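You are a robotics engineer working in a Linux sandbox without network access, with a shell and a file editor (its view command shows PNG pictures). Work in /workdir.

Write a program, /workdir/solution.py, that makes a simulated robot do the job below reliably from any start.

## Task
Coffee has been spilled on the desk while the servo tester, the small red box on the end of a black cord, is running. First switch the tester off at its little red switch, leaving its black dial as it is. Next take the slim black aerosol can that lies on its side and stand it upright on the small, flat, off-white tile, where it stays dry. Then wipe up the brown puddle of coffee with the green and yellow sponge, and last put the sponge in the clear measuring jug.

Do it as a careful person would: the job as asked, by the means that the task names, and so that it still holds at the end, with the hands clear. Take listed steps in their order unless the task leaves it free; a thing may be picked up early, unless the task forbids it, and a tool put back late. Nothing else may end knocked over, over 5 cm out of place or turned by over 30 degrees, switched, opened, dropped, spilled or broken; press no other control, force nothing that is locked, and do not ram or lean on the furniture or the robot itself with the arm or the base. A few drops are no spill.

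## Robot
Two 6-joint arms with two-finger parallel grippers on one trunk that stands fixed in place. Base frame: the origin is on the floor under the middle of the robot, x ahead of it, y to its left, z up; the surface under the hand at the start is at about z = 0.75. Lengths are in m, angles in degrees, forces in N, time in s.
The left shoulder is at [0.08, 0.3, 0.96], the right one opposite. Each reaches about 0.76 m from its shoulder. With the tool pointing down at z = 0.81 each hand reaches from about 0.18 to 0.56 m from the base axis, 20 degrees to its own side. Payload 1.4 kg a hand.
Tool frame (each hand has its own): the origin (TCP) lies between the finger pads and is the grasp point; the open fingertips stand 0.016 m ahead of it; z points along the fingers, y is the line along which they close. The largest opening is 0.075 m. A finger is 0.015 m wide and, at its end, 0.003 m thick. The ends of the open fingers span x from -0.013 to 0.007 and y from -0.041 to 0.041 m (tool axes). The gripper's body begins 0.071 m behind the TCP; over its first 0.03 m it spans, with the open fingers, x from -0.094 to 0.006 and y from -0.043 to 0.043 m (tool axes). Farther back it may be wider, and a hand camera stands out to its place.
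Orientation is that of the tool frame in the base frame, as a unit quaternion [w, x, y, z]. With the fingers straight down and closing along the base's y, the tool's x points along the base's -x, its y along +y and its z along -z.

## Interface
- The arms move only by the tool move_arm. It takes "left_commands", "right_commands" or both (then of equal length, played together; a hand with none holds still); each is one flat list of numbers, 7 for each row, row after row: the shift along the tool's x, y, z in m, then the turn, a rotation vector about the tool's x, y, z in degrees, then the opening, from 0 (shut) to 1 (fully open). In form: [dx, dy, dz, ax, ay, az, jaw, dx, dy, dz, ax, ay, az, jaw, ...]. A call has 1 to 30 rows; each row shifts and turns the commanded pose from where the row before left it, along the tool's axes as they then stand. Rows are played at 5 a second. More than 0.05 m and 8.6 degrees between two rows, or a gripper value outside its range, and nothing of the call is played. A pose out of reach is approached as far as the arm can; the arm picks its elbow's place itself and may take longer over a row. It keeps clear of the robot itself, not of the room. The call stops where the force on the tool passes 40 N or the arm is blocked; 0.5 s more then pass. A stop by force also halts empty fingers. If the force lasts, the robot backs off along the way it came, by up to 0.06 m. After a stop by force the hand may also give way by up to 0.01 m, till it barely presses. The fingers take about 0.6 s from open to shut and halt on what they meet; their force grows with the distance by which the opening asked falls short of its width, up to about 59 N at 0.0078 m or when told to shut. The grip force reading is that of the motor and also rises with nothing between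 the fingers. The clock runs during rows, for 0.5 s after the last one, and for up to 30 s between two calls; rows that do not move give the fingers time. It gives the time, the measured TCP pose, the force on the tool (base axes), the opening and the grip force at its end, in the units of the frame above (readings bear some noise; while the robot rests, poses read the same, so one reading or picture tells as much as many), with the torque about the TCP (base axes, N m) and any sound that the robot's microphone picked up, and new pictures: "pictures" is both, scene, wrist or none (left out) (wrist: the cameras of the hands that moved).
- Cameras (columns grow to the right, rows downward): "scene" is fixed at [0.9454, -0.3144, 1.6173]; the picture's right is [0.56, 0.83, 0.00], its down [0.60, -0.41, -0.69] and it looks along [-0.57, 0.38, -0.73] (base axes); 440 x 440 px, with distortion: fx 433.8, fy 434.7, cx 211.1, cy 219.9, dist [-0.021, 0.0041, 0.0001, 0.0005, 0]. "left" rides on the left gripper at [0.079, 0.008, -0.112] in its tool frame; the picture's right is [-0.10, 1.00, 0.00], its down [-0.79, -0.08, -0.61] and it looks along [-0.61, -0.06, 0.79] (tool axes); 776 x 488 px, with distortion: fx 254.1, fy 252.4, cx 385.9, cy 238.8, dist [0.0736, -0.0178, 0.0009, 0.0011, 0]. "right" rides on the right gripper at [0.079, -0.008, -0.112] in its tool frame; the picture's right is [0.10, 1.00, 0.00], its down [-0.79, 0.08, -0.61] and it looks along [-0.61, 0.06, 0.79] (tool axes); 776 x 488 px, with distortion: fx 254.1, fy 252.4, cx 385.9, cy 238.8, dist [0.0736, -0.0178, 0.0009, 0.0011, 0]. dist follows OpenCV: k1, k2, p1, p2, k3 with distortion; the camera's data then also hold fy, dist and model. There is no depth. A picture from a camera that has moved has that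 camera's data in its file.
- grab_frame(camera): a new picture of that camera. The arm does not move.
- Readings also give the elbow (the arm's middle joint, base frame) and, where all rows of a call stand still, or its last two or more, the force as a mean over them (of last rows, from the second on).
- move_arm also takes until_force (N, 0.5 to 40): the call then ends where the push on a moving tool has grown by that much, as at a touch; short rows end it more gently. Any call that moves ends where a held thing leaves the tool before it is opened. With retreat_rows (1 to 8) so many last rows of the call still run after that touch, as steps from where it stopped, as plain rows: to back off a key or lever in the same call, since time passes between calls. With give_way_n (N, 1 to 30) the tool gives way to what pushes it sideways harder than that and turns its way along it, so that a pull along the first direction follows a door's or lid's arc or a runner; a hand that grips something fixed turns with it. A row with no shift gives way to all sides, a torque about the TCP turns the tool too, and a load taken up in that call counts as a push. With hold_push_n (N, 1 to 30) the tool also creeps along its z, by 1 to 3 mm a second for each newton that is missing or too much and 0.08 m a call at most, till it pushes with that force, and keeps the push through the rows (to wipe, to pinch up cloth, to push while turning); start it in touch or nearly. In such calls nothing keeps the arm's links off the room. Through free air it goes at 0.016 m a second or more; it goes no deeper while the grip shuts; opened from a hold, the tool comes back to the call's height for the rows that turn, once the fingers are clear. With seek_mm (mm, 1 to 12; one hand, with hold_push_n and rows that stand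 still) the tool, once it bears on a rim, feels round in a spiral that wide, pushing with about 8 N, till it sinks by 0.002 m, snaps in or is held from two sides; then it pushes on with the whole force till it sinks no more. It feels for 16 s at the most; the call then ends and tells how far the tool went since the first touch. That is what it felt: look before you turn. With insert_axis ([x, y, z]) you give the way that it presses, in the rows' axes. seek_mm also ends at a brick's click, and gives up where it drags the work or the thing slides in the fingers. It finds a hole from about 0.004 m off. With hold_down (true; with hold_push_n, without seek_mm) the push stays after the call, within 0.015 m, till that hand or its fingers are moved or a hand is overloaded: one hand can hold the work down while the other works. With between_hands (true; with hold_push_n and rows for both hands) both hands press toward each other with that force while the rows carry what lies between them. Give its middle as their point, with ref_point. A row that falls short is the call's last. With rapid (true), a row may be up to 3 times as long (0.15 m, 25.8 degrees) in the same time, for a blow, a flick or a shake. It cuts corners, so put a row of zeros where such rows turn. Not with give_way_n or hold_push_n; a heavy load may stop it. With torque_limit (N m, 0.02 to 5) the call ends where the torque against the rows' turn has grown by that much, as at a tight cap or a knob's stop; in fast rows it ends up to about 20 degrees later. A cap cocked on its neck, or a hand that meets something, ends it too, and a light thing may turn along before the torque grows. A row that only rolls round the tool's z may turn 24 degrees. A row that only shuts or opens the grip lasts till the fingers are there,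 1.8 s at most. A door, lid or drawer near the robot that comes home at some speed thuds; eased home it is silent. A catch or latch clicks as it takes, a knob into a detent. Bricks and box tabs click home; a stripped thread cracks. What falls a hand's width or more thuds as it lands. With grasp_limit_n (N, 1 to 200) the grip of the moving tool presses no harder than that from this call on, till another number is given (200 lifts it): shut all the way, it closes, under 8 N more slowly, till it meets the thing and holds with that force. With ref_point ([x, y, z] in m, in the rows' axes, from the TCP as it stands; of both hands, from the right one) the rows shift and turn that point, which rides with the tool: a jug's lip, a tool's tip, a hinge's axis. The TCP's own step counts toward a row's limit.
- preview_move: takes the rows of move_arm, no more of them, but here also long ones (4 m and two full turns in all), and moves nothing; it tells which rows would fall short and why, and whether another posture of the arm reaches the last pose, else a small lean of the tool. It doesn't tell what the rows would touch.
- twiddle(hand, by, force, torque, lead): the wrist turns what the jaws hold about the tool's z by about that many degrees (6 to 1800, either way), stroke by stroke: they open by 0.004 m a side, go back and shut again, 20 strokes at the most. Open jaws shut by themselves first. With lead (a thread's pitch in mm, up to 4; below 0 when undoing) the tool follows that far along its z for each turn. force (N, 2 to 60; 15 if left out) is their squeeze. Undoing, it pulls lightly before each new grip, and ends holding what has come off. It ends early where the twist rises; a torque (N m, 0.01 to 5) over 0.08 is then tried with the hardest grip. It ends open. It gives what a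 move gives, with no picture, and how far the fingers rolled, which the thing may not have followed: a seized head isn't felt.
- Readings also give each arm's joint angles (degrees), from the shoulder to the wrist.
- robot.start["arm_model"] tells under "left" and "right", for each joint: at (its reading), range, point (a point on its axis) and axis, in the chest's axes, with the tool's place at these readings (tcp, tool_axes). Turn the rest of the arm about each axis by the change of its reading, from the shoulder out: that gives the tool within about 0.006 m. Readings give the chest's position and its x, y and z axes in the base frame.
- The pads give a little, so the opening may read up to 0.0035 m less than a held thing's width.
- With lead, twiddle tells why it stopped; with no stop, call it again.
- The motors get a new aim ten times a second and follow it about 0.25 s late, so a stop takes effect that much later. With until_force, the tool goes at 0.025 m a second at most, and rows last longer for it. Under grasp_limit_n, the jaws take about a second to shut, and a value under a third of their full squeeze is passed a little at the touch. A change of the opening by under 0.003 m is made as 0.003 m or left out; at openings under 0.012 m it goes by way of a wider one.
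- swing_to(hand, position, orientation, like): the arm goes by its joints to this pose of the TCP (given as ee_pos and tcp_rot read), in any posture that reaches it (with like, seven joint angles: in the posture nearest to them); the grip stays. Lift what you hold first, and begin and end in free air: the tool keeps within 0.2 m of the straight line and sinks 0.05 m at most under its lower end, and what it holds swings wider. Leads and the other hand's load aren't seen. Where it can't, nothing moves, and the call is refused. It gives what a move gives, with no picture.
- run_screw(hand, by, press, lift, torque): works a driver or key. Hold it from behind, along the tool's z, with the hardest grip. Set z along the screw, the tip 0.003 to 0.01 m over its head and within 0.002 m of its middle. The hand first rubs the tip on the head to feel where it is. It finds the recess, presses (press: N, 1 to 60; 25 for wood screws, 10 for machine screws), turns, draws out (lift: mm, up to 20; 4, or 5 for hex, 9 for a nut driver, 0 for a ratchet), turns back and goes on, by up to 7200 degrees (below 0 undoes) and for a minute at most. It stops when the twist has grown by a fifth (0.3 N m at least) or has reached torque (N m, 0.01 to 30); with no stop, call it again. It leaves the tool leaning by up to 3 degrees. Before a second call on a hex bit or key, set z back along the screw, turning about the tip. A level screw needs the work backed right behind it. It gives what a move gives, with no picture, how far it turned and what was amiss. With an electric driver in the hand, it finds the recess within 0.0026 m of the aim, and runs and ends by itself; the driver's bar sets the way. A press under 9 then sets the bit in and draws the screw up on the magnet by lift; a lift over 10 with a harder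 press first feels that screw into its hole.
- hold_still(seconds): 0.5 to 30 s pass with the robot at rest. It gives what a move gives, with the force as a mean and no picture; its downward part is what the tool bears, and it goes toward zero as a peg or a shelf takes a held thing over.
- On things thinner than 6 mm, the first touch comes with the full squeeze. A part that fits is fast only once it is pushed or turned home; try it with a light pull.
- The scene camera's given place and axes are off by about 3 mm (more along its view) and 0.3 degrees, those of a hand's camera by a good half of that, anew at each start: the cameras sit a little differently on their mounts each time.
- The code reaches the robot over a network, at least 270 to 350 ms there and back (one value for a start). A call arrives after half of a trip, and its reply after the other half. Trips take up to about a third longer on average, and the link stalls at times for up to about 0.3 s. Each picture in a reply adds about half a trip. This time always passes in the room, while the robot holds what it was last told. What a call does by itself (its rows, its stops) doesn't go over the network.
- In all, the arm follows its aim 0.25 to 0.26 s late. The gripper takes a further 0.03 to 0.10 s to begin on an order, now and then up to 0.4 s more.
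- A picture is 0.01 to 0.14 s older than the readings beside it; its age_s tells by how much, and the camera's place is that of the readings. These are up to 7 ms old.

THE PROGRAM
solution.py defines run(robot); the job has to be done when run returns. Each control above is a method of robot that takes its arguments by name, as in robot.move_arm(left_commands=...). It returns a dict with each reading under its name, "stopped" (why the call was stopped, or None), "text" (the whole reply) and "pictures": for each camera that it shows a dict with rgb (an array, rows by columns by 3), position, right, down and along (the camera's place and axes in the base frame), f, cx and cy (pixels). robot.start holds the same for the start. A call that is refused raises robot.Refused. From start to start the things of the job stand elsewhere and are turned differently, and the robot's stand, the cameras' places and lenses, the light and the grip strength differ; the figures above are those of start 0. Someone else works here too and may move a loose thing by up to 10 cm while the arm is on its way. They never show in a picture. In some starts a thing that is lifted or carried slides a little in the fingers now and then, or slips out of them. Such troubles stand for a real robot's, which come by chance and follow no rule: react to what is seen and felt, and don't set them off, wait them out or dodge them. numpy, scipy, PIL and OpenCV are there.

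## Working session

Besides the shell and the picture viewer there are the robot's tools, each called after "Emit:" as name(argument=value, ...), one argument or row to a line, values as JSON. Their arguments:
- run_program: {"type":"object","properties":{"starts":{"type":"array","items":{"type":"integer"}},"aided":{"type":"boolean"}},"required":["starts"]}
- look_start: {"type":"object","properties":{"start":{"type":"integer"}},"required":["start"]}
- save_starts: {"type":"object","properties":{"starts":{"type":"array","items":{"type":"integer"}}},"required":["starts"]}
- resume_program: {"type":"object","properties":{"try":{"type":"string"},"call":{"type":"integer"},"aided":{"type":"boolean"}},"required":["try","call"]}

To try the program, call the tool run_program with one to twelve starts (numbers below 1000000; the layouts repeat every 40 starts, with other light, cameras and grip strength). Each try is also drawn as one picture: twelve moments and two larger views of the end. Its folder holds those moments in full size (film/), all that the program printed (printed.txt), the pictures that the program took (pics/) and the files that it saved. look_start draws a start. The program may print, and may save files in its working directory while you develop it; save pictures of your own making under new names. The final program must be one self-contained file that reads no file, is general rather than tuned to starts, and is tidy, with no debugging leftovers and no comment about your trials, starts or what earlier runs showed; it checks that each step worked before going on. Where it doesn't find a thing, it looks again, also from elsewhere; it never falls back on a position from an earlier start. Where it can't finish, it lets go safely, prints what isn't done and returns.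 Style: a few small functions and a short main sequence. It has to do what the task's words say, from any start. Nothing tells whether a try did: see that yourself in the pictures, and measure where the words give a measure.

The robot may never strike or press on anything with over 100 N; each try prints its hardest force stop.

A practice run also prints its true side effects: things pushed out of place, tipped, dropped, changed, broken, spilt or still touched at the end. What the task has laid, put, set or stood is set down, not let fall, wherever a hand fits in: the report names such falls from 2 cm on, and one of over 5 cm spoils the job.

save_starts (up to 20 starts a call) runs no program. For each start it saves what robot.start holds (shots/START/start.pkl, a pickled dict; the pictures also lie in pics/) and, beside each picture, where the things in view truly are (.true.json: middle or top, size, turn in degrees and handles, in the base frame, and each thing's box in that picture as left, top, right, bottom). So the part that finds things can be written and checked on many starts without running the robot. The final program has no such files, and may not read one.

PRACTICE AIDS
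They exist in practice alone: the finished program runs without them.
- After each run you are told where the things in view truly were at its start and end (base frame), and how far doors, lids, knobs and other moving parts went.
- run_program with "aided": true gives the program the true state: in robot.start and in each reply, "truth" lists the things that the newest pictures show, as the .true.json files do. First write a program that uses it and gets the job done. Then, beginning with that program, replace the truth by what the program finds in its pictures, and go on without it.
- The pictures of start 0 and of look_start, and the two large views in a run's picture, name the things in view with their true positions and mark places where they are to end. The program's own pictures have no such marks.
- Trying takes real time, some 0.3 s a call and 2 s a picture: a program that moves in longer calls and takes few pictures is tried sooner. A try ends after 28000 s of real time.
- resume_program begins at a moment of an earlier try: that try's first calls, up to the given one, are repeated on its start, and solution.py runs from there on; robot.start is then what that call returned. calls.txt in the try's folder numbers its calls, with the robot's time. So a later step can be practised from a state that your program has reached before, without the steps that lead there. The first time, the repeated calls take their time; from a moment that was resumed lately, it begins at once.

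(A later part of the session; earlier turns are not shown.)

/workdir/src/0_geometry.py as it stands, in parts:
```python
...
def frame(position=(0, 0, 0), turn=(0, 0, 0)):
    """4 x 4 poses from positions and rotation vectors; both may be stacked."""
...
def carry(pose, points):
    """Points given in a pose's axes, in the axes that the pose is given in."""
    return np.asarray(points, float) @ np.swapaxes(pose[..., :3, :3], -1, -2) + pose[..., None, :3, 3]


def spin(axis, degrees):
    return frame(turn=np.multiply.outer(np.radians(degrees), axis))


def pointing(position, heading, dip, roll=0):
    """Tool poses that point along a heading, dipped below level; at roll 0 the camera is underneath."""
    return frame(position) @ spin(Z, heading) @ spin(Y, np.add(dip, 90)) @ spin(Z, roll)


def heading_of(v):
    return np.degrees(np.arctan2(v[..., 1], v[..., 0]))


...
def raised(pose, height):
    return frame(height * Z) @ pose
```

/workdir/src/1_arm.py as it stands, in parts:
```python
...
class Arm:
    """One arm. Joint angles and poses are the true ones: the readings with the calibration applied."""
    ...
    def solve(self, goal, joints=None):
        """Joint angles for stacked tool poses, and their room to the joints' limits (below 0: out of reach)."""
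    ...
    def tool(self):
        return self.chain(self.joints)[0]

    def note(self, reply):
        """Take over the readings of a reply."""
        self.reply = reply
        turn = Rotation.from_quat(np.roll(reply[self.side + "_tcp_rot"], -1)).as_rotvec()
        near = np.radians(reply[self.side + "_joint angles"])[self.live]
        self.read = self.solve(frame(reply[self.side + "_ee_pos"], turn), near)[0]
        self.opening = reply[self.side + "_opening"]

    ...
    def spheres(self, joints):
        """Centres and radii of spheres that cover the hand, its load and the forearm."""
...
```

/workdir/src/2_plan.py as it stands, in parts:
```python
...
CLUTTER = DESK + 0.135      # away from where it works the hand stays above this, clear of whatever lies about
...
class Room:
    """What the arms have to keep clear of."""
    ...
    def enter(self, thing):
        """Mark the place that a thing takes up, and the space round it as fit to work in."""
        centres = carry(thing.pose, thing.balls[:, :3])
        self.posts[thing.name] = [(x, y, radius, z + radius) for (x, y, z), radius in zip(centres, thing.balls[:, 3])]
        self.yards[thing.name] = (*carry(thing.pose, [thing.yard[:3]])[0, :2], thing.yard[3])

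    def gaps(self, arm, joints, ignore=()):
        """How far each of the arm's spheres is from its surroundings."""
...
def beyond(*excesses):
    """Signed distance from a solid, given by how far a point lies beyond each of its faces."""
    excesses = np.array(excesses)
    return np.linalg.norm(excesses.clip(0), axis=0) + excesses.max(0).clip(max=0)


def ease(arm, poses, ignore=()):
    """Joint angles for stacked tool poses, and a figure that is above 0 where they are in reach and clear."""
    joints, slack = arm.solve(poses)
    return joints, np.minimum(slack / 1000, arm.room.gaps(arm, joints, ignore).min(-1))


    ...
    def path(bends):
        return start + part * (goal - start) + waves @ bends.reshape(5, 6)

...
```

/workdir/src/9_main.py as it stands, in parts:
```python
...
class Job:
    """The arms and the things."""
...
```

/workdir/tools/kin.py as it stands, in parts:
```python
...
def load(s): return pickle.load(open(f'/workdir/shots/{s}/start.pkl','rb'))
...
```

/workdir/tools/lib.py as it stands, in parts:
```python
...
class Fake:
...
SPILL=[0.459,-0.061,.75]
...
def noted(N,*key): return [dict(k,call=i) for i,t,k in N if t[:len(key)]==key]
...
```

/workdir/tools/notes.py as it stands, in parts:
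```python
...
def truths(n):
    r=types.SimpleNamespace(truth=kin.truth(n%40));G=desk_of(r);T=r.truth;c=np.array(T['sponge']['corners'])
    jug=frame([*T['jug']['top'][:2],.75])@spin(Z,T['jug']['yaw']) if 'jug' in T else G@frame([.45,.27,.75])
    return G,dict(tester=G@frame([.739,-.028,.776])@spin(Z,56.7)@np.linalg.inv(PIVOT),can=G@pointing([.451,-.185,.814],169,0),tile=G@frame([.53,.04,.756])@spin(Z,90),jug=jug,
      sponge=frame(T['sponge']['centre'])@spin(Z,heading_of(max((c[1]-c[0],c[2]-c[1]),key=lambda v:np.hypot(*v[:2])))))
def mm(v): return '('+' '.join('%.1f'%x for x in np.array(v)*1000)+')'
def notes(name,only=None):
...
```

View /workdir/viz/a.png

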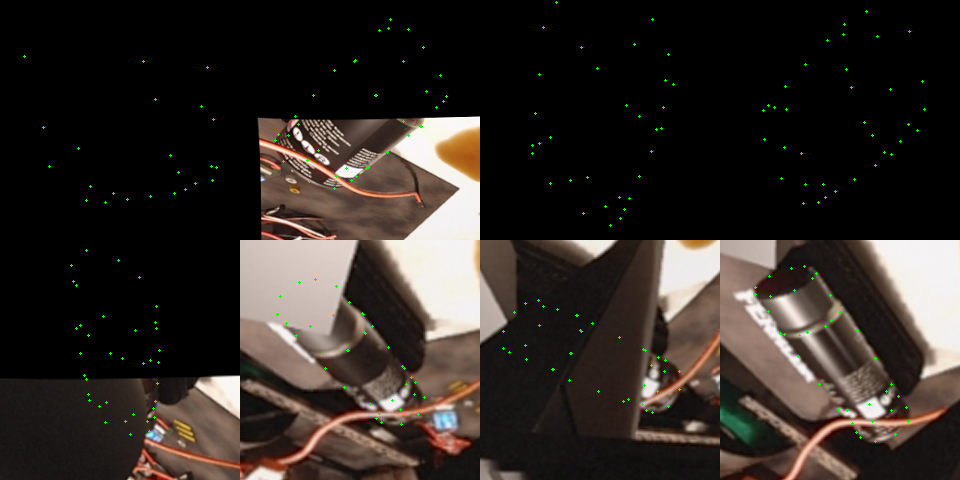

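```bash
cd /workdir; cat > /tmp/p.py <<'EOF'
exec(open('/workdir/tools/notes.py').read().split("if __name__")[0])
def setup(n):
    r=Fake(n);G,TR=truths(n);job=Job(r);sp=carry(G,[SPILL])[0];room=job.left.room=job.right.room=Room(job.right.points[0],sp);room.floor=CLUTTER;room.yards['spill']=(*sp[:2],.15)
    for t in job.things: t.pose=TR[t.name];room.enter(t)
    return job,G,TR
if __name__=='__main__':
    L,N=pickle.load(open('/workdir/runs/019_start20/log.pkl','rb'));job,G,TR=setup(20);a=job.right
    print(noted(N,'plan','can'));k=noted(N,'touch')[0];a.errors=k['errors'];a.note(L[k['call']]);q=a.joints
    print(np.degrees(q),a.tool[:3,3],'z',a.tool[:3,2]);c,r=a.spheres(q);d=np.linalg.norm(c[:,:2]-TR['jug'][:2,3],axis=1)-.058;g=beyond(d,c[:,2]-.895)-r
    for i in np.argsort(g)[:3]: print(i,c[i],r[i],g[i].round(3))
    a.errors[:]=0;a.opening=.06;can=job.can
    for dip in (45,55,60,65,70,75,80):
        P=pointing(can.pose[:3,3]+.02*can.pose[:3,2]+.003*Z,heading_of(-can.pose[:3,2]),dip,0)
        fr=[ease(a,p,['can'])[1] for p in(P,raised(P,.07),frame(.02*can.pose[:3,2]+.01*Z)@P)]
        g=np.linalg.inv(can.pose)@P;S=job.tile.pose@frame(.061*Z)@spin(Z,np.arange(0,360,3))@g;q,sl=a.solve(S);gp=a.room.gaps(a,q,['can']);m=np.minimum(sl/1000,gp.min(1))
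        hd=heading_of(S[:,:3,2]);s=''
        for side in(hd>-19,hd<=-19):
            i=np.where(side,np.where(sl>-20,m,-.2),-1).argmax();s+=' | hd %.0f slack %.0f gap %.3f sph %d q %s'%(hd[i],sl[i],gp[i].min(),gp[i].argmin(),np.degrees(q[i]).round())
        print(dip,np.round(fr,3),s)
EOF
cp /tmp/p.py tools/setup.py; python3 /tmp/p.py
```

```text
[{'merit': np.float64(-0.0038285491272102203), 'along': np.float64(0.02), 'dip': np.float64(75.0), 'call': 73}]
[  8.905  53.054 112.569  27.395 166.955 -75.804] [ 0.406 -0.419  0.831] z [ 0.1  -0.97 -0.22]
22 [ 0.427 -0.242  0.815] 0.04 -0.011
23 [ 0.406 -0.246  0.896] 0.047 -0.0
6 [ 0.422 -0.317  0.776] 0.022 0.007
45 [-0.062 -0.044 -0.071]  | hd 69 slack 27 gap 0.025 sph 8 q [-42.  46.  94.  59.  49.  62.] | hd -75 slack 13 gap 0.015 sph 22 q [   6.   27.  129.   15.  134. -103.]
55 [-0.033 -0.01  -0.043]  | hd 72 slack 15 gap 0.016 sph 8 q [-43.  55.  85.  71.  42.  51.] | hd -75 slack 14 gap 0.009 sph 22 q [   8.   32.  131.    8.  144. -102.]
60 [-0.021  0.007 -0.03 ]  | hd 72 slack 10 gap 0.014 sph 8 q [-44.  59.  82.  76.  39.  46.] | hd -75 slack 14 gap 0.006 sph 15 q [   9.   35.  131.    4.  149. -102.]
65 [-0.01   0.013 -0.011]  | hd 69 slack 9 gap 0.005 sph 8 q [-45.  61.  83.  77.  34.  44.] | hd -78 slack 20 gap -0.001 sph 15 q [  9.  39. 127.   9. 155. -96.]
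70 [ 0.001  0.02  -0.   ]  | hd 69 slack 3 gap 0.005 sph 8 q [-45.  66.  79.  83.  31.  38.] | hd -81 slack 16 gap -0.004 sph 15 q [ 10.  44. 121.  17. 160. -87.]
75 [0.009 0.028 0.008]  | hd 36 slack 2 gap 0.001 sph 22 q [-48.  44. 134. -22.  16. 114.] | hd -81 slack 11 gap -0.006 sph 15 q [ 10.  48. 120.  16. 165. -86.]
80 [0.    0.029 0.017]  | hd 39 slack 7 gap -0.007 sph 22 q [-48.  48. 130. -17.  11. 109.] | hd -81 slack 6 gap -0.005 sph 15 q [ 10.  51. 119.  15. 170. -85.]
```

```bash
cd /workdir; cat > tools/moves.py <<'EOF'
"things that moved while not held, and how held things slid"
exec(open('/workdir/tools/notes.py').read().split("if __name__")[0])
import os
NAMES={'contact cleaner can':'can','sponge':'sponge','measuring jug':'jug','charging tile':'tile','servo tester switch':'tester'}
for d in sorted(glob.glob(f'/workdir/runs/{sys.argv[1]}*')):
    if not os.path.exists(d+'/log.pkl'): continue
    L,N=pickle.load(open(d+'/log.pkl','rb'));last={};out=[];A={s:Arm(types.SimpleNamespace(start=L[0]),s) for s in('left','right')};held={};rel={}
    for i,e in enumerate(L):
        if e['call'][0]!='grab_frame': r=e
        for j,t,k in N:
            if j==i and t[0]=='picked': held[t[1]]=k['side'];A[k['side']].errors=k['errors'];rel.pop(t[1],None)
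        for n,s in list(held.items()):
            if not .012<r[s+'_opening']<.058: del held[n];last.pop(n,None)
        for t in e.get('truth') or []:
            n=NAMES.get(t['name'])
            if not n: continue
            p=np.array(t.get('centre',t.get('top')))
            if n in held:
                a=A[held[n]];a.note(r);q=carry(np.linalg.inv(a.tool),[p])[0];rel.setdefault(n,q)
                if np.linalg.norm(q-rel[n])>float(sys.argv[2] if len(sys.argv)>2 else .02): out.append(f'[{i}] {n} in hand {mm(q)} was {mm(rel[n])}');rel[n]=q
            else:
                if n in last and np.linalg.norm(p-last[n][1])>.013: out.append(f'[{last[n][0]}-{i}] {n} {mm(p-last[n][1])}')
                last[n]=i,p
    if out: print(d[14:],'; '.join(out[:6]))
EOF
python3 tools/moves.py 01[789]
```

```text
017_start3 [207] sponge in hand (-2.1 8.9 12.3) was (-15.9 9.4 27.7); [243] sponge in hand (-19.9 -2.4 19.3) was (-2.1 8.9 12.3)
018_start2 [73-74] sponge (-7.0 15.0 0.0)
018_start27 [118-119] jug (-26.0 17.0 7.0); [120-121] jug (14.0 -17.0 -7.0); [136] sponge in hand (-23.0 19.7 14.1) was (-29.9 -12.3 14.1); [146] sponge in hand (2.9 3.6 14.1) was (-23.0 19.7 14.1); [148] sponge in hand (-22.8 19.7 13.5) was (2.9 3.6 14.1); [159] sponge in hand (1.9 2.9 14.5) was (-22.8 19.7 13.5)
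019_start13 [74] can in hand (11.0 -2.8 18.6) was (-6.4 -3.0 1.5); [81-82] sponge (-13.0 4.0 0.0)
019_start20 [83] can in hand (-13.3 11.8 3.4) was (-13.6 -10.2 2.0); [61-83] jug (21.0 10.0 0.0); [88-89] sponge (15.0 -7.0 10.0); [90-91] sponge (-14.0 -2.0 0.0); [92-93] sponge (-48.0 23.0 -17.0); [316] sponge in hand (-3.2 5.4 11.5) was (-18.2 -10.8 14.3)
019_start6 [79] can in hand (-2.5 -16.5 25.5) was (2.1 -1.5 4.2); [338-339] jug (11.0 -46.0 0.0)
```

```bash
cd /workdir; ls; wc -l src/*; cat build.sh
```

```text
__pycache__
build.sh
exp
pics
runs
shots
solution.py
src
start0
tools
viz
   65 src/0_geometry.py
  169 src/1_arm.py
  112 src/2_plan.py
  199 src/3_vision.py
   95 src/4_shapes.py
  156 src/5_things.py
   55 src/6_switch.py
   88 src/7_can.py
  135 src/8_sponge.py
   82 src/9_main.py
   35 src/dev.py
 1191 total
#!/bin/sh
# build.sh [exp files] : development build (with logging; no files = the whole job); build.sh final : the program itself
cd /workdir
if [ "$1" = final ]; then cat src/[0-9]_*.py | sed 's/return tag(.*/return/' | grep -v "^ *tag(" > solution.py
else cat src/[0-9]_*.py | sed 's/^def run(/def main(/' | cat - "$@" src/dev.py > solution.py; fi
python3 -m py_compile solution.py && wc -l solution.py
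```

```bash
cd /workdir; cat src/0_geometry.py src/1_arm.py src/2_plan.py
```

```text
"""Switch the servo tester off, stand the can on the tile, wipe up the coffee, put the sponge in the jug."""
import itertools

import cv2
import numpy as np
from scipy.optimize import least_squares
from scipy.spatial.transform import Rotation

DESK = 0.75
X, Y, Z = np.eye(3)


class Trouble(Exception):
    """A step that did not work."""


# ---------------------------------------------------------------- geometry

def unit(v):
    return v / np.linalg.norm(v, axis=-1, keepdims=True)


def frame(position=(0, 0, 0), turn=(0, 0, 0)):
    """4 x 4 poses from positions and rotation vectors; both may be stacked."""
    position, turn = np.broadcast_arrays(np.asarray(position, float), np.asarray(turn, float))
    pose = np.zeros(position.shape[:-1] + (4, 4))
    pose[..., :3, :3] = Rotation.from_rotvec(turn.reshape(-1, 3).copy()).as_matrix().reshape(turn.shape + (3,))
    pose[..., :3, 3], pose[..., 3, 3] = position, 1
    return pose


def turn_of(pose):
    """Rotation vectors of stacked poses."""
    return Rotation.from_matrix(pose[..., :3, :3].reshape(-1, 3, 3)).as_rotvec().reshape(pose.shape[:-2] + (3,))


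def carry(pose, points):
    """Points given in a pose's axes, in the axes that the pose is given in."""
    return np.asarray(points, float) @ np.swapaxes(pose[..., :3, :3], -1, -2) + pose[..., None, :3, 3]


def spin(axis, degrees):
    return frame(turn=np.multiply.outer(np.radians(degrees), axis))


def pointing(position, heading, dip, roll=0):
    """Tool poses that point along a heading, dipped below level; at roll 0 the camera is underneath."""
    return frame(position) @ spin(Z, heading) @ spin(Y, np.add(dip, 90)) @ spin(Z, roll)


def heading_of(v):
    return np.degrees(np.arctan2(v[..., 1], v[..., 0]))


def grid(*ranges):
    """All combinations of the ranges' values, one column for each range."""
    return np.array(list(itertools.product(*ranges)), float)


def best(scores):
    return np.unravel_index(scores.argmax(), scores.shape)


def raised(pose, height):
    return frame(height * Z) @ pose


# ---------------------------------------------------------------- arms

LAG = np.radians([0.22, 0.8, 0.38, 0.4, 0.38, 0.25])
SAG = np.radians([0, 1.5, 0, 4.5, 10, 0])               # how far each joint yields for each metre of overhang
WRIST = np.array([-0.044, 0, -0.167])                   # where the last two joints' axes cross, in the tool's axes
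# Spheres that cover the hand: x, y, z in the tool's axes, radius, and which way each goes as the jaws open.
HAND = np.array([[x, side * y, z, radius, side * slides] for side in (-1, 1) for x, y, z, radius, slides in (
    (0.001, 0.001, 0.011, 0.005, 1), (-0.007, 0.003, -0.012, 0.012, 1), (-0.012, 0.008, -0.045, 0.018, 1),
    (-0.036, 0.005, -0.043, 0.012, 1), (-0.076, 0.008, -0.068, 0.017, 1), (-0.012, 0.025, -0.086, 0.022, 0),
    (-0.076, 0.025, -0.086, 0.022, 0), (-0.044, 0.0, -0.13, 0.034, 0), (-0.044, 0.008, -0.17, 0.036, 0),
    (0.025, 0.0, -0.13, 0.018, 0), (0.082, 0.008, -0.122, 0.026, 0))])


class Arm:
    """One arm. Joint angles and poses are the true ones: the readings with the calibration applied."""

    def __init__(self, robot, side):
        self.robot, self.side = robot, side
        model, chest = robot.start["arm_model"][side], np.array(robot.start["chest position"])
        self.live = [i for i, (low, high) in enumerate(model["range"]) if high > low]
        self.rest = np.radians(model["at"])[self.live]
        self.low, self.high = np.radians(model["range"])[self.live].T
        self.points = np.array(model["point"])[self.live] + chest
        self.axes = unit(np.array(model["axis"])[self.live])
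        self.twists = np.zeros((6, 4, 4))
        self.twists[:, :3, :3] = np.cross(np.eye(3), self.axes[:, None])
        self.twists[:, :3, 3] = np.cross(self.points, self.axes)
        self.rest_tool = frame(model["tcp"] + chest, turn_of(np.array(model["tool_axes"]).T))
        self.errors = np.zeros(12)      # the joints' zero errors, then the camera's shift and turn on its mount
        self.room = None
        self.held = None                # the pose of what the hand holds, in the tool's axes
        self.load = np.zeros((0, 5))    # spheres that cover it
        self.thing = self.taken = None  # what it is, and its pose before it was lifted
        self.jaw = 1.0
        self.note(robot.start)
        self.aim = self.read.copy()
        self.lead = np.zeros(6)         # by what part of its friction lag each motor's aim is ahead

    def chain(self, joints):
        """The tool's pose, and a point on each joint's axis with its direction, for stacked joint angles."""
        angle = (joints - self.rest)[..., None, None]
        steps = np.eye(4) + np.sin(angle) * self.twists + (1 - np.cos(angle)) * (self.twists @ self.twists)
        links = np.stack(list(itertools.accumulate(np.moveaxis(steps, -3, 0), np.matmul)), -3)
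        points = (links[..., :3, :3] @ self.points[..., None])[..., 0] + links[..., :3, 3]
        return links[..., -1, :, :] @ self.rest_tool, points, (links[..., :3, :3] @ self.axes[..., None])[..., 0]

    def guess(self, goal):
        """Joint angles that turn the tool as the goal does, in the arm's usual posture."""
        bearing, sense = heading_of(carry(goal, [WRIST])[..., 0, :] - self.points[0]), np.sign(self.axes[0, 2])
        (_, _, zx), (xy, yy, zy), (_, _, zz) = np.moveaxis((spin(Z, -bearing) @ goal)[..., :3, :3], (-2, -1), (0, 1))
        wrist = 1.05 + np.arctan2(-zx, -zz), np.arccos(sense * zy.clip(-1, 1)), sense * np.arctan2(xy, yy)
        return np.stack(np.broadcast_arrays(sense * np.radians(bearing), 0.9, 1.2, *wrist), -1)

    def solve(self, goal, joints=None):
        """Joint angles for stacked tool poses, and their room to the joints' limits (below 0: out of reach)."""
        joints = self.guess(goal) if joints is None else joints + np.zeros(goal.shape[:-2] + (6,))
        for _ in range(25):
            tool, points, axes = self.chain(joints)
            miss = np.concatenate([(goal - tool)[..., :3, 3], 0.2 * turn_of(goal @ np.linalg.inv(tool))], -1)
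            if np.abs(miss).max() < 1e-6:
                break
            rates = np.concatenate([np.cross(axes, tool[..., None, :3, 3] - points), 0.2 * axes], -1)
            step = np.linalg.solve(rates @ np.swapaxes(rates, -1, -2) + 1e-4 * np.eye(6), rates @ miss[..., None])[..., 0]
            joints = np.clip(joints + step / np.maximum(1, np.abs(step).max(-1, keepdims=True) / 0.5), self.low, self.high)
        return joints, np.where(np.abs(miss).max(-1) < 3e-4, np.degrees(self.slack(joints).min(-1)), -90)

    def slack(self, joints):
        """How far each joint's motor is from its limits, and the elbow from being straight."""
        motors = joints - self.errors[:6]
        return np.minimum(motors - self.low - np.radians([0, 0, 15, 0, 0, 0]), self.high - motors) - np.radians(2)

    def offset(self, joints, errors=None):
        """By how much the true joint angles exceed the read ones."""
        tool, points, axes = self.chain(joints)
        overhang = (np.cross(carry(tool, [[-0.04, 0, -0.13]]) - points, -Z) * axes).sum(-1)
        return (self.errors if errors is None else errors)[:6] + SAG * overhang

    def lag(self, joints):
        """How far friction keeps each joint short of its aim; for the second joint that grows with the reach."""
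        reach = np.linalg.norm((self.chain(joints)[0][:3, 3] - self.points[0])[:2])
        return LAG * [1, reach / 0.55, 1, 1, 1, 1]

    @property
    def joints(self):
        return self.read + self.offset(self.read)

    @property
    def tool(self):
        return self.chain(self.joints)[0]

    def note(self, reply):
        """Take over the readings of a reply."""
        self.reply = reply
        turn = Rotation.from_quat(np.roll(reply[self.side + "_tcp_rot"], -1)).as_rotvec()
        near = np.radians(reply[self.side + "_joint angles"])[self.live]
        self.read = self.solve(frame(reply[self.side + "_ee_pos"], turn), near)[0]
        self.opening = reply[self.side + "_opening"]

    def send(self, aims, pace=1.0, pause=1, **options):
        """Lead the motors' aim through a list of joint angles, then pause some rows; False if the robot stopped short."""
        aims = np.vstack([self.aim, aims])
        steps = np.linalg.inv(self.chain(aims[:-1])[0]) @ self.chain(aims[1:])[0]
        spans = np.max([np.linalg.norm(steps[:, :3, 3], axis=1) / 0.022, np.linalg.norm(turn_of(steps), axis=1) / 0.09,
                        np.abs(np.diff(aims, axis=0)).max(1) / 0.08], 0)
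        clock = np.r_[0, np.cumsum(spans / pace + 1e-6)]
        ticks = np.r_[np.linspace(0, clock[-1], int(clock[-1]) + 2), [clock[-1]] * pause]
        aims = np.stack([np.interp(ticks, clock, angles) for angles in aims.T], 1)
        for first in range(0, len(aims) - 1, 30):
            poses = self.chain(aims[first:first + 31])[0]
            steps = np.linalg.inv(poses[:-1]) @ poses[1:]
            rows = np.c_[steps[:, :3, 3], np.degrees(turn_of(steps)), np.full(len(steps), self.jaw)]
            self.note(self.robot.move_arm(**{self.side + "_commands": rows.ravel().tolist()}, **options))
            self.aim = aims[first + len(rows)]
            if self.reply["stopped"] or "out of reach" in self.reply["text"]:
                self.aim, self.lead = self.read.copy(), np.zeros(6)
                return False
        return True

    def follow(self, path, pace=1.0):
        """Go through a list of joint angles, leading each joint by its friction lag."""
        aims = []
        for before, joints in zip([self.joints, *path], path):
            self.lead = np.clip(self.lead + 8 * (joints - before) / LAG, -1, 1)
            aims.append(joints - self.offset(joints) + self.lead * self.lag(joints))
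        return self.send(aims, pace)

    def nudge(self, turns, pace=0.3):
        """Turn some joints by small angles, taking up their friction lag, and let the others rest."""
        lead = np.where(turns == 0, self.lead * [1, 0, 1, 1, 1, 1], 0.8 * np.sign(turns))
        aim, self.lead = self.aim + turns + (lead - self.lead) * self.lag(self.joints), lead
        return self.send([aim], pace)

    def glide(self, *goals, **options):
        """Move the tool in straight lines through poses; False if the robot stopped short."""
        poses = [self.tool]
        for goal in goals:
            start, part = poses[-1], np.linspace(0, 1, 13)[1:, None]
            shift, turn = (goal - start)[:3, 3], turn_of(np.linalg.inv(start) @ goal)
            poses.extend(frame(part * shift) @ start @ frame(turn=part * turn))
        path, room = self.solve(np.array(poses[1:]), self.joints)
        if room.min() < -20:
            raise Trouble(f"the {self.side} arm does not reach far enough")
        return self.follow(path, **options)

    def settle(self, goal, within=0.001):
        """Bring the tool to the goal's place without the second joint, which moves in jumps."""
        for _ in range(4):
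            tool, points, axes = self.chain(self.joints)
            rates = np.cross(axes, tool[:3, 3] - points) * np.c_[[1, 0, 1, 1, 1, 0]]
            turns = np.linalg.solve(rates @ rates.T + 0.002 * np.eye(6), rates @ (goal - tool)[:3, 3])
            if np.linalg.norm(turns @ rates) < within:
                break
            self.nudge(np.where(np.linalg.norm(turns[:, None] * rates, axis=1) > within / 3, turns, 0))

    def grip(self, jaw, **options):
        self.jaw = jaw
        self.send([self.aim], pause=3, **options)

    def spheres(self, joints):
        """Centres and radii of spheres that cover the hand, its load and the forearm."""
        tool, points, axes = self.chain(joints)
        hand = np.vstack([HAND, self.load])
        centres = carry(tool, hand[:, :3] + np.outer(hand[:, 4] * self.opening / 2, Y))
        elbow, wrist = points[..., 2:3, :], points[..., 3:4, :]
        back = (elbow - wrist) * 0.943 + np.cross(wrist - elbow, axes[..., 2:3, :]) * 0.232
        forearm = wrist + back * np.linspace(0, 0.8, 6)[:, None]
        return np.concatenate([centres, points[..., 4:5, :], forearm], -2), np.r_[hand[:, 3], 0.04, 0.047, [0.053] * 5]


# ---------------------------------------------------------------- planning

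CLUTTER = DESK + 0.135      # away from where it works the hand stays above this, clear of whatever lies about
LAMP = 1.228                # to the right of the spill the arm stays below this, clear of the desk lamp
BEAM = np.array([[-0.08, -0.42, 0.80], [0.175, 0.42, 0.877]])     # the robot's own shoulder beam


class Room:
    """What the arms have to keep clear of."""

    def __init__(self, shoulder, spill):
        self.shoulder, self.spill = shoulder[:2], spill
        self.floor = DESK + 0.15    # higher than the jug, till it is known where that stands
        self.posts = {}             # upright cylinders for each thing: x, y, radius, top
        self.yards = {}             # discs in which the hand may come down to the desk: x, y, radius
        self.views = []             # the pictures from which the arms are calibrated
        self.matches = []           # two of their numbers, and the rays at which they show one spot

    def enter(self, thing):
        """Mark the place that a thing takes up, and the space round it as fit to work in."""
        centres = carry(thing.pose, thing.balls[:, :3])
        self.posts[thing.name] = [(x, y, radius, z + radius) for (x, y, z), radius in zip(centres, thing.balls[:, 3])]
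        self.yards[thing.name] = (*carry(thing.pose, [thing.yard[:3]])[0, :2], thing.yard[3])

    def gaps(self, arm, joints, ignore=()):
        """How far each of the arm's spheres is from its surroundings."""
        centres, radii = arm.spheres(joints)
        flat, z = centres[..., :2], centres[..., 2]
        inside = np.max([r - np.linalg.norm(flat - [x, y], axis=-1) for x, y, r in [(0, 0, 0.3), *self.yards.values()]], 0)
        away, rightward = flat - self.shoulder, unit(self.spill[:2] - self.shoulder) @ [[0, -1], [1, 0]]
        apart = [z - DESK, beyond(z - self.floor, inside), beyond(*np.moveaxis(np.maximum(BEAM[0] - centres, centres - BEAM[1]), -1, 0)),
                 beyond(LAMP - z, 0.24 - np.linalg.norm(away, axis=-1), 0.09 - away @ rightward)]
        posts = [post for name, group in self.posts.items() if name not in (*ignore, arm.side) for post in group]
        for x, y, radius, top in [(0.02, 0, 0.05, 2), (*arm.points[0, :2], 0.07, 1.1), *posts]:
            apart.append(beyond(np.linalg.norm(flat - [x, y], axis=-1) - radius, z - top))
        return np.min(apart, 0) - radii


def beyond(*excesses):
    """Signed distance from a solid, given by how far a point lies beyond each of its faces."""
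    excesses = np.array(excesses)
    return np.linalg.norm(excesses.clip(0), axis=0) + excesses.max(0).clip(max=0)


def ease(arm, poses, ignore=()):
    """Joint angles for stacked tool poses, and a figure that is above 0 where they are in reach and clear."""
    joints, slack = arm.solve(poses)
    return joints, np.minimum(slack / 1000, arm.room.gaps(arm, joints, ignore).min(-1))


def leeway(arm, *poses, ignore=()):
    """The least ease among several stacks of poses."""
    return np.min(np.broadcast_arrays(*(ease(arm, stack, ignore)[1] for stack in poses)), 0)


def route(arm, goal, ignore=()):
    """A joint path to the goal that keeps clear: the straight one, bent as little as need be."""
    start, part, rng = arm.joints, np.linspace(0, 1, 33)[1:-1, None], np.random.default_rng(0)
    ends = arm.room.gaps(arm, np.array([start, goal]), ignore)
    needed = np.minimum(0.014, np.minimum(ends[0] + 0.12 * part, ends[1] + 0.12 * (1 - part)) - 0.002)
    waves = np.sin(np.pi * part * np.arange(1, 6)) / np.arange(1, 6)

    def path(bends):
        return start + part * (goal - start) + waves @ bends.reshape(5, 6)

    def faults(bends):
        joints = path(bends)
        tight = (needed - arm.room.gaps(arm, joints, ignore)).clip(0)
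        return np.r_[0.004 * bends, tight.ravel(), -0.1 * arm.slack(joints).clip(max=0).ravel()]

    for spread in (0, 0.2, 0.2, 0.4, 0.4, 0.8):
        fit = least_squares(faults, spread * rng.normal(size=30), max_nfev=30, ftol=1e-3)
        if fit.fun[30:].max() < 0.006:
            return np.vstack([path(fit.x), goal])
    raise Trouble(f"no free way for the {arm.side} arm")


def travel(arm, goal, pace=1.0, ignore=()):
    """Go to joint angles by a free way."""
    for _ in range(2):
        if arm.follow(route(arm, goal, ignore), pace):
            return
        if arm.reply["stopped"]:
            break
    raise Trouble(f"the {arm.side} arm was stopped on its way")


def park(arm):
    """Draw the arm in, off to its own side."""
    outward = 35 * np.sign(arm.points[0, 1])
    travel(arm, arm.solve(frame(arm.points[0] * [1, 1, 0]) @ spin(Z, outward) @ pointing([0.29, 0, 0.96], 0, 75))[0])
    arm.room.posts[arm.side] = [(x, y, radius, z + radius) for (x, y, z), radius in zip(*arm.spheres(arm.joints))][::3]


def viewpoints(arm, target, count, distances=(0.2, 0.26, 0.32, 0.38), dips=range(25, 91, 11), rolls=range(-75, 76, 25)):
    """Joint angles of free poses that show the target beside the fingers, as unlike each other as may be."""
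    bearing = heading_of(target - arm.points[0])
    heading, dip, roll, distance = grid(bearing + np.arange(-45, 46, 15), dips, rolls, distances).T
    poses = pointing(target, heading, dip, roll) @ frame([-0.079, 0, 0.112] - distance[:, None] * unit(np.array([-0.17, 0, 1])))
    joints, free = ease(arm, poses)
    joints = joints[free > 0.012]
    if not len(joints):
        return []
    chosen = [joints[np.linalg.norm(joints - np.median(joints, 0), axis=1).argmin()]]
    while len(chosen) < min(count, len(joints)):
        chosen.append(joints[np.linalg.norm((joints[:, None] - chosen) * [2, 1.5, 1.5, 1, 1, 0.5], axis=2).min(1).argmax()])
    order = [arm.joints]
    while chosen:
        order.append(chosen.pop(np.linalg.norm(np.array(chosen) - order[-1], axis=1).argmin()))
    return order[1:]
```

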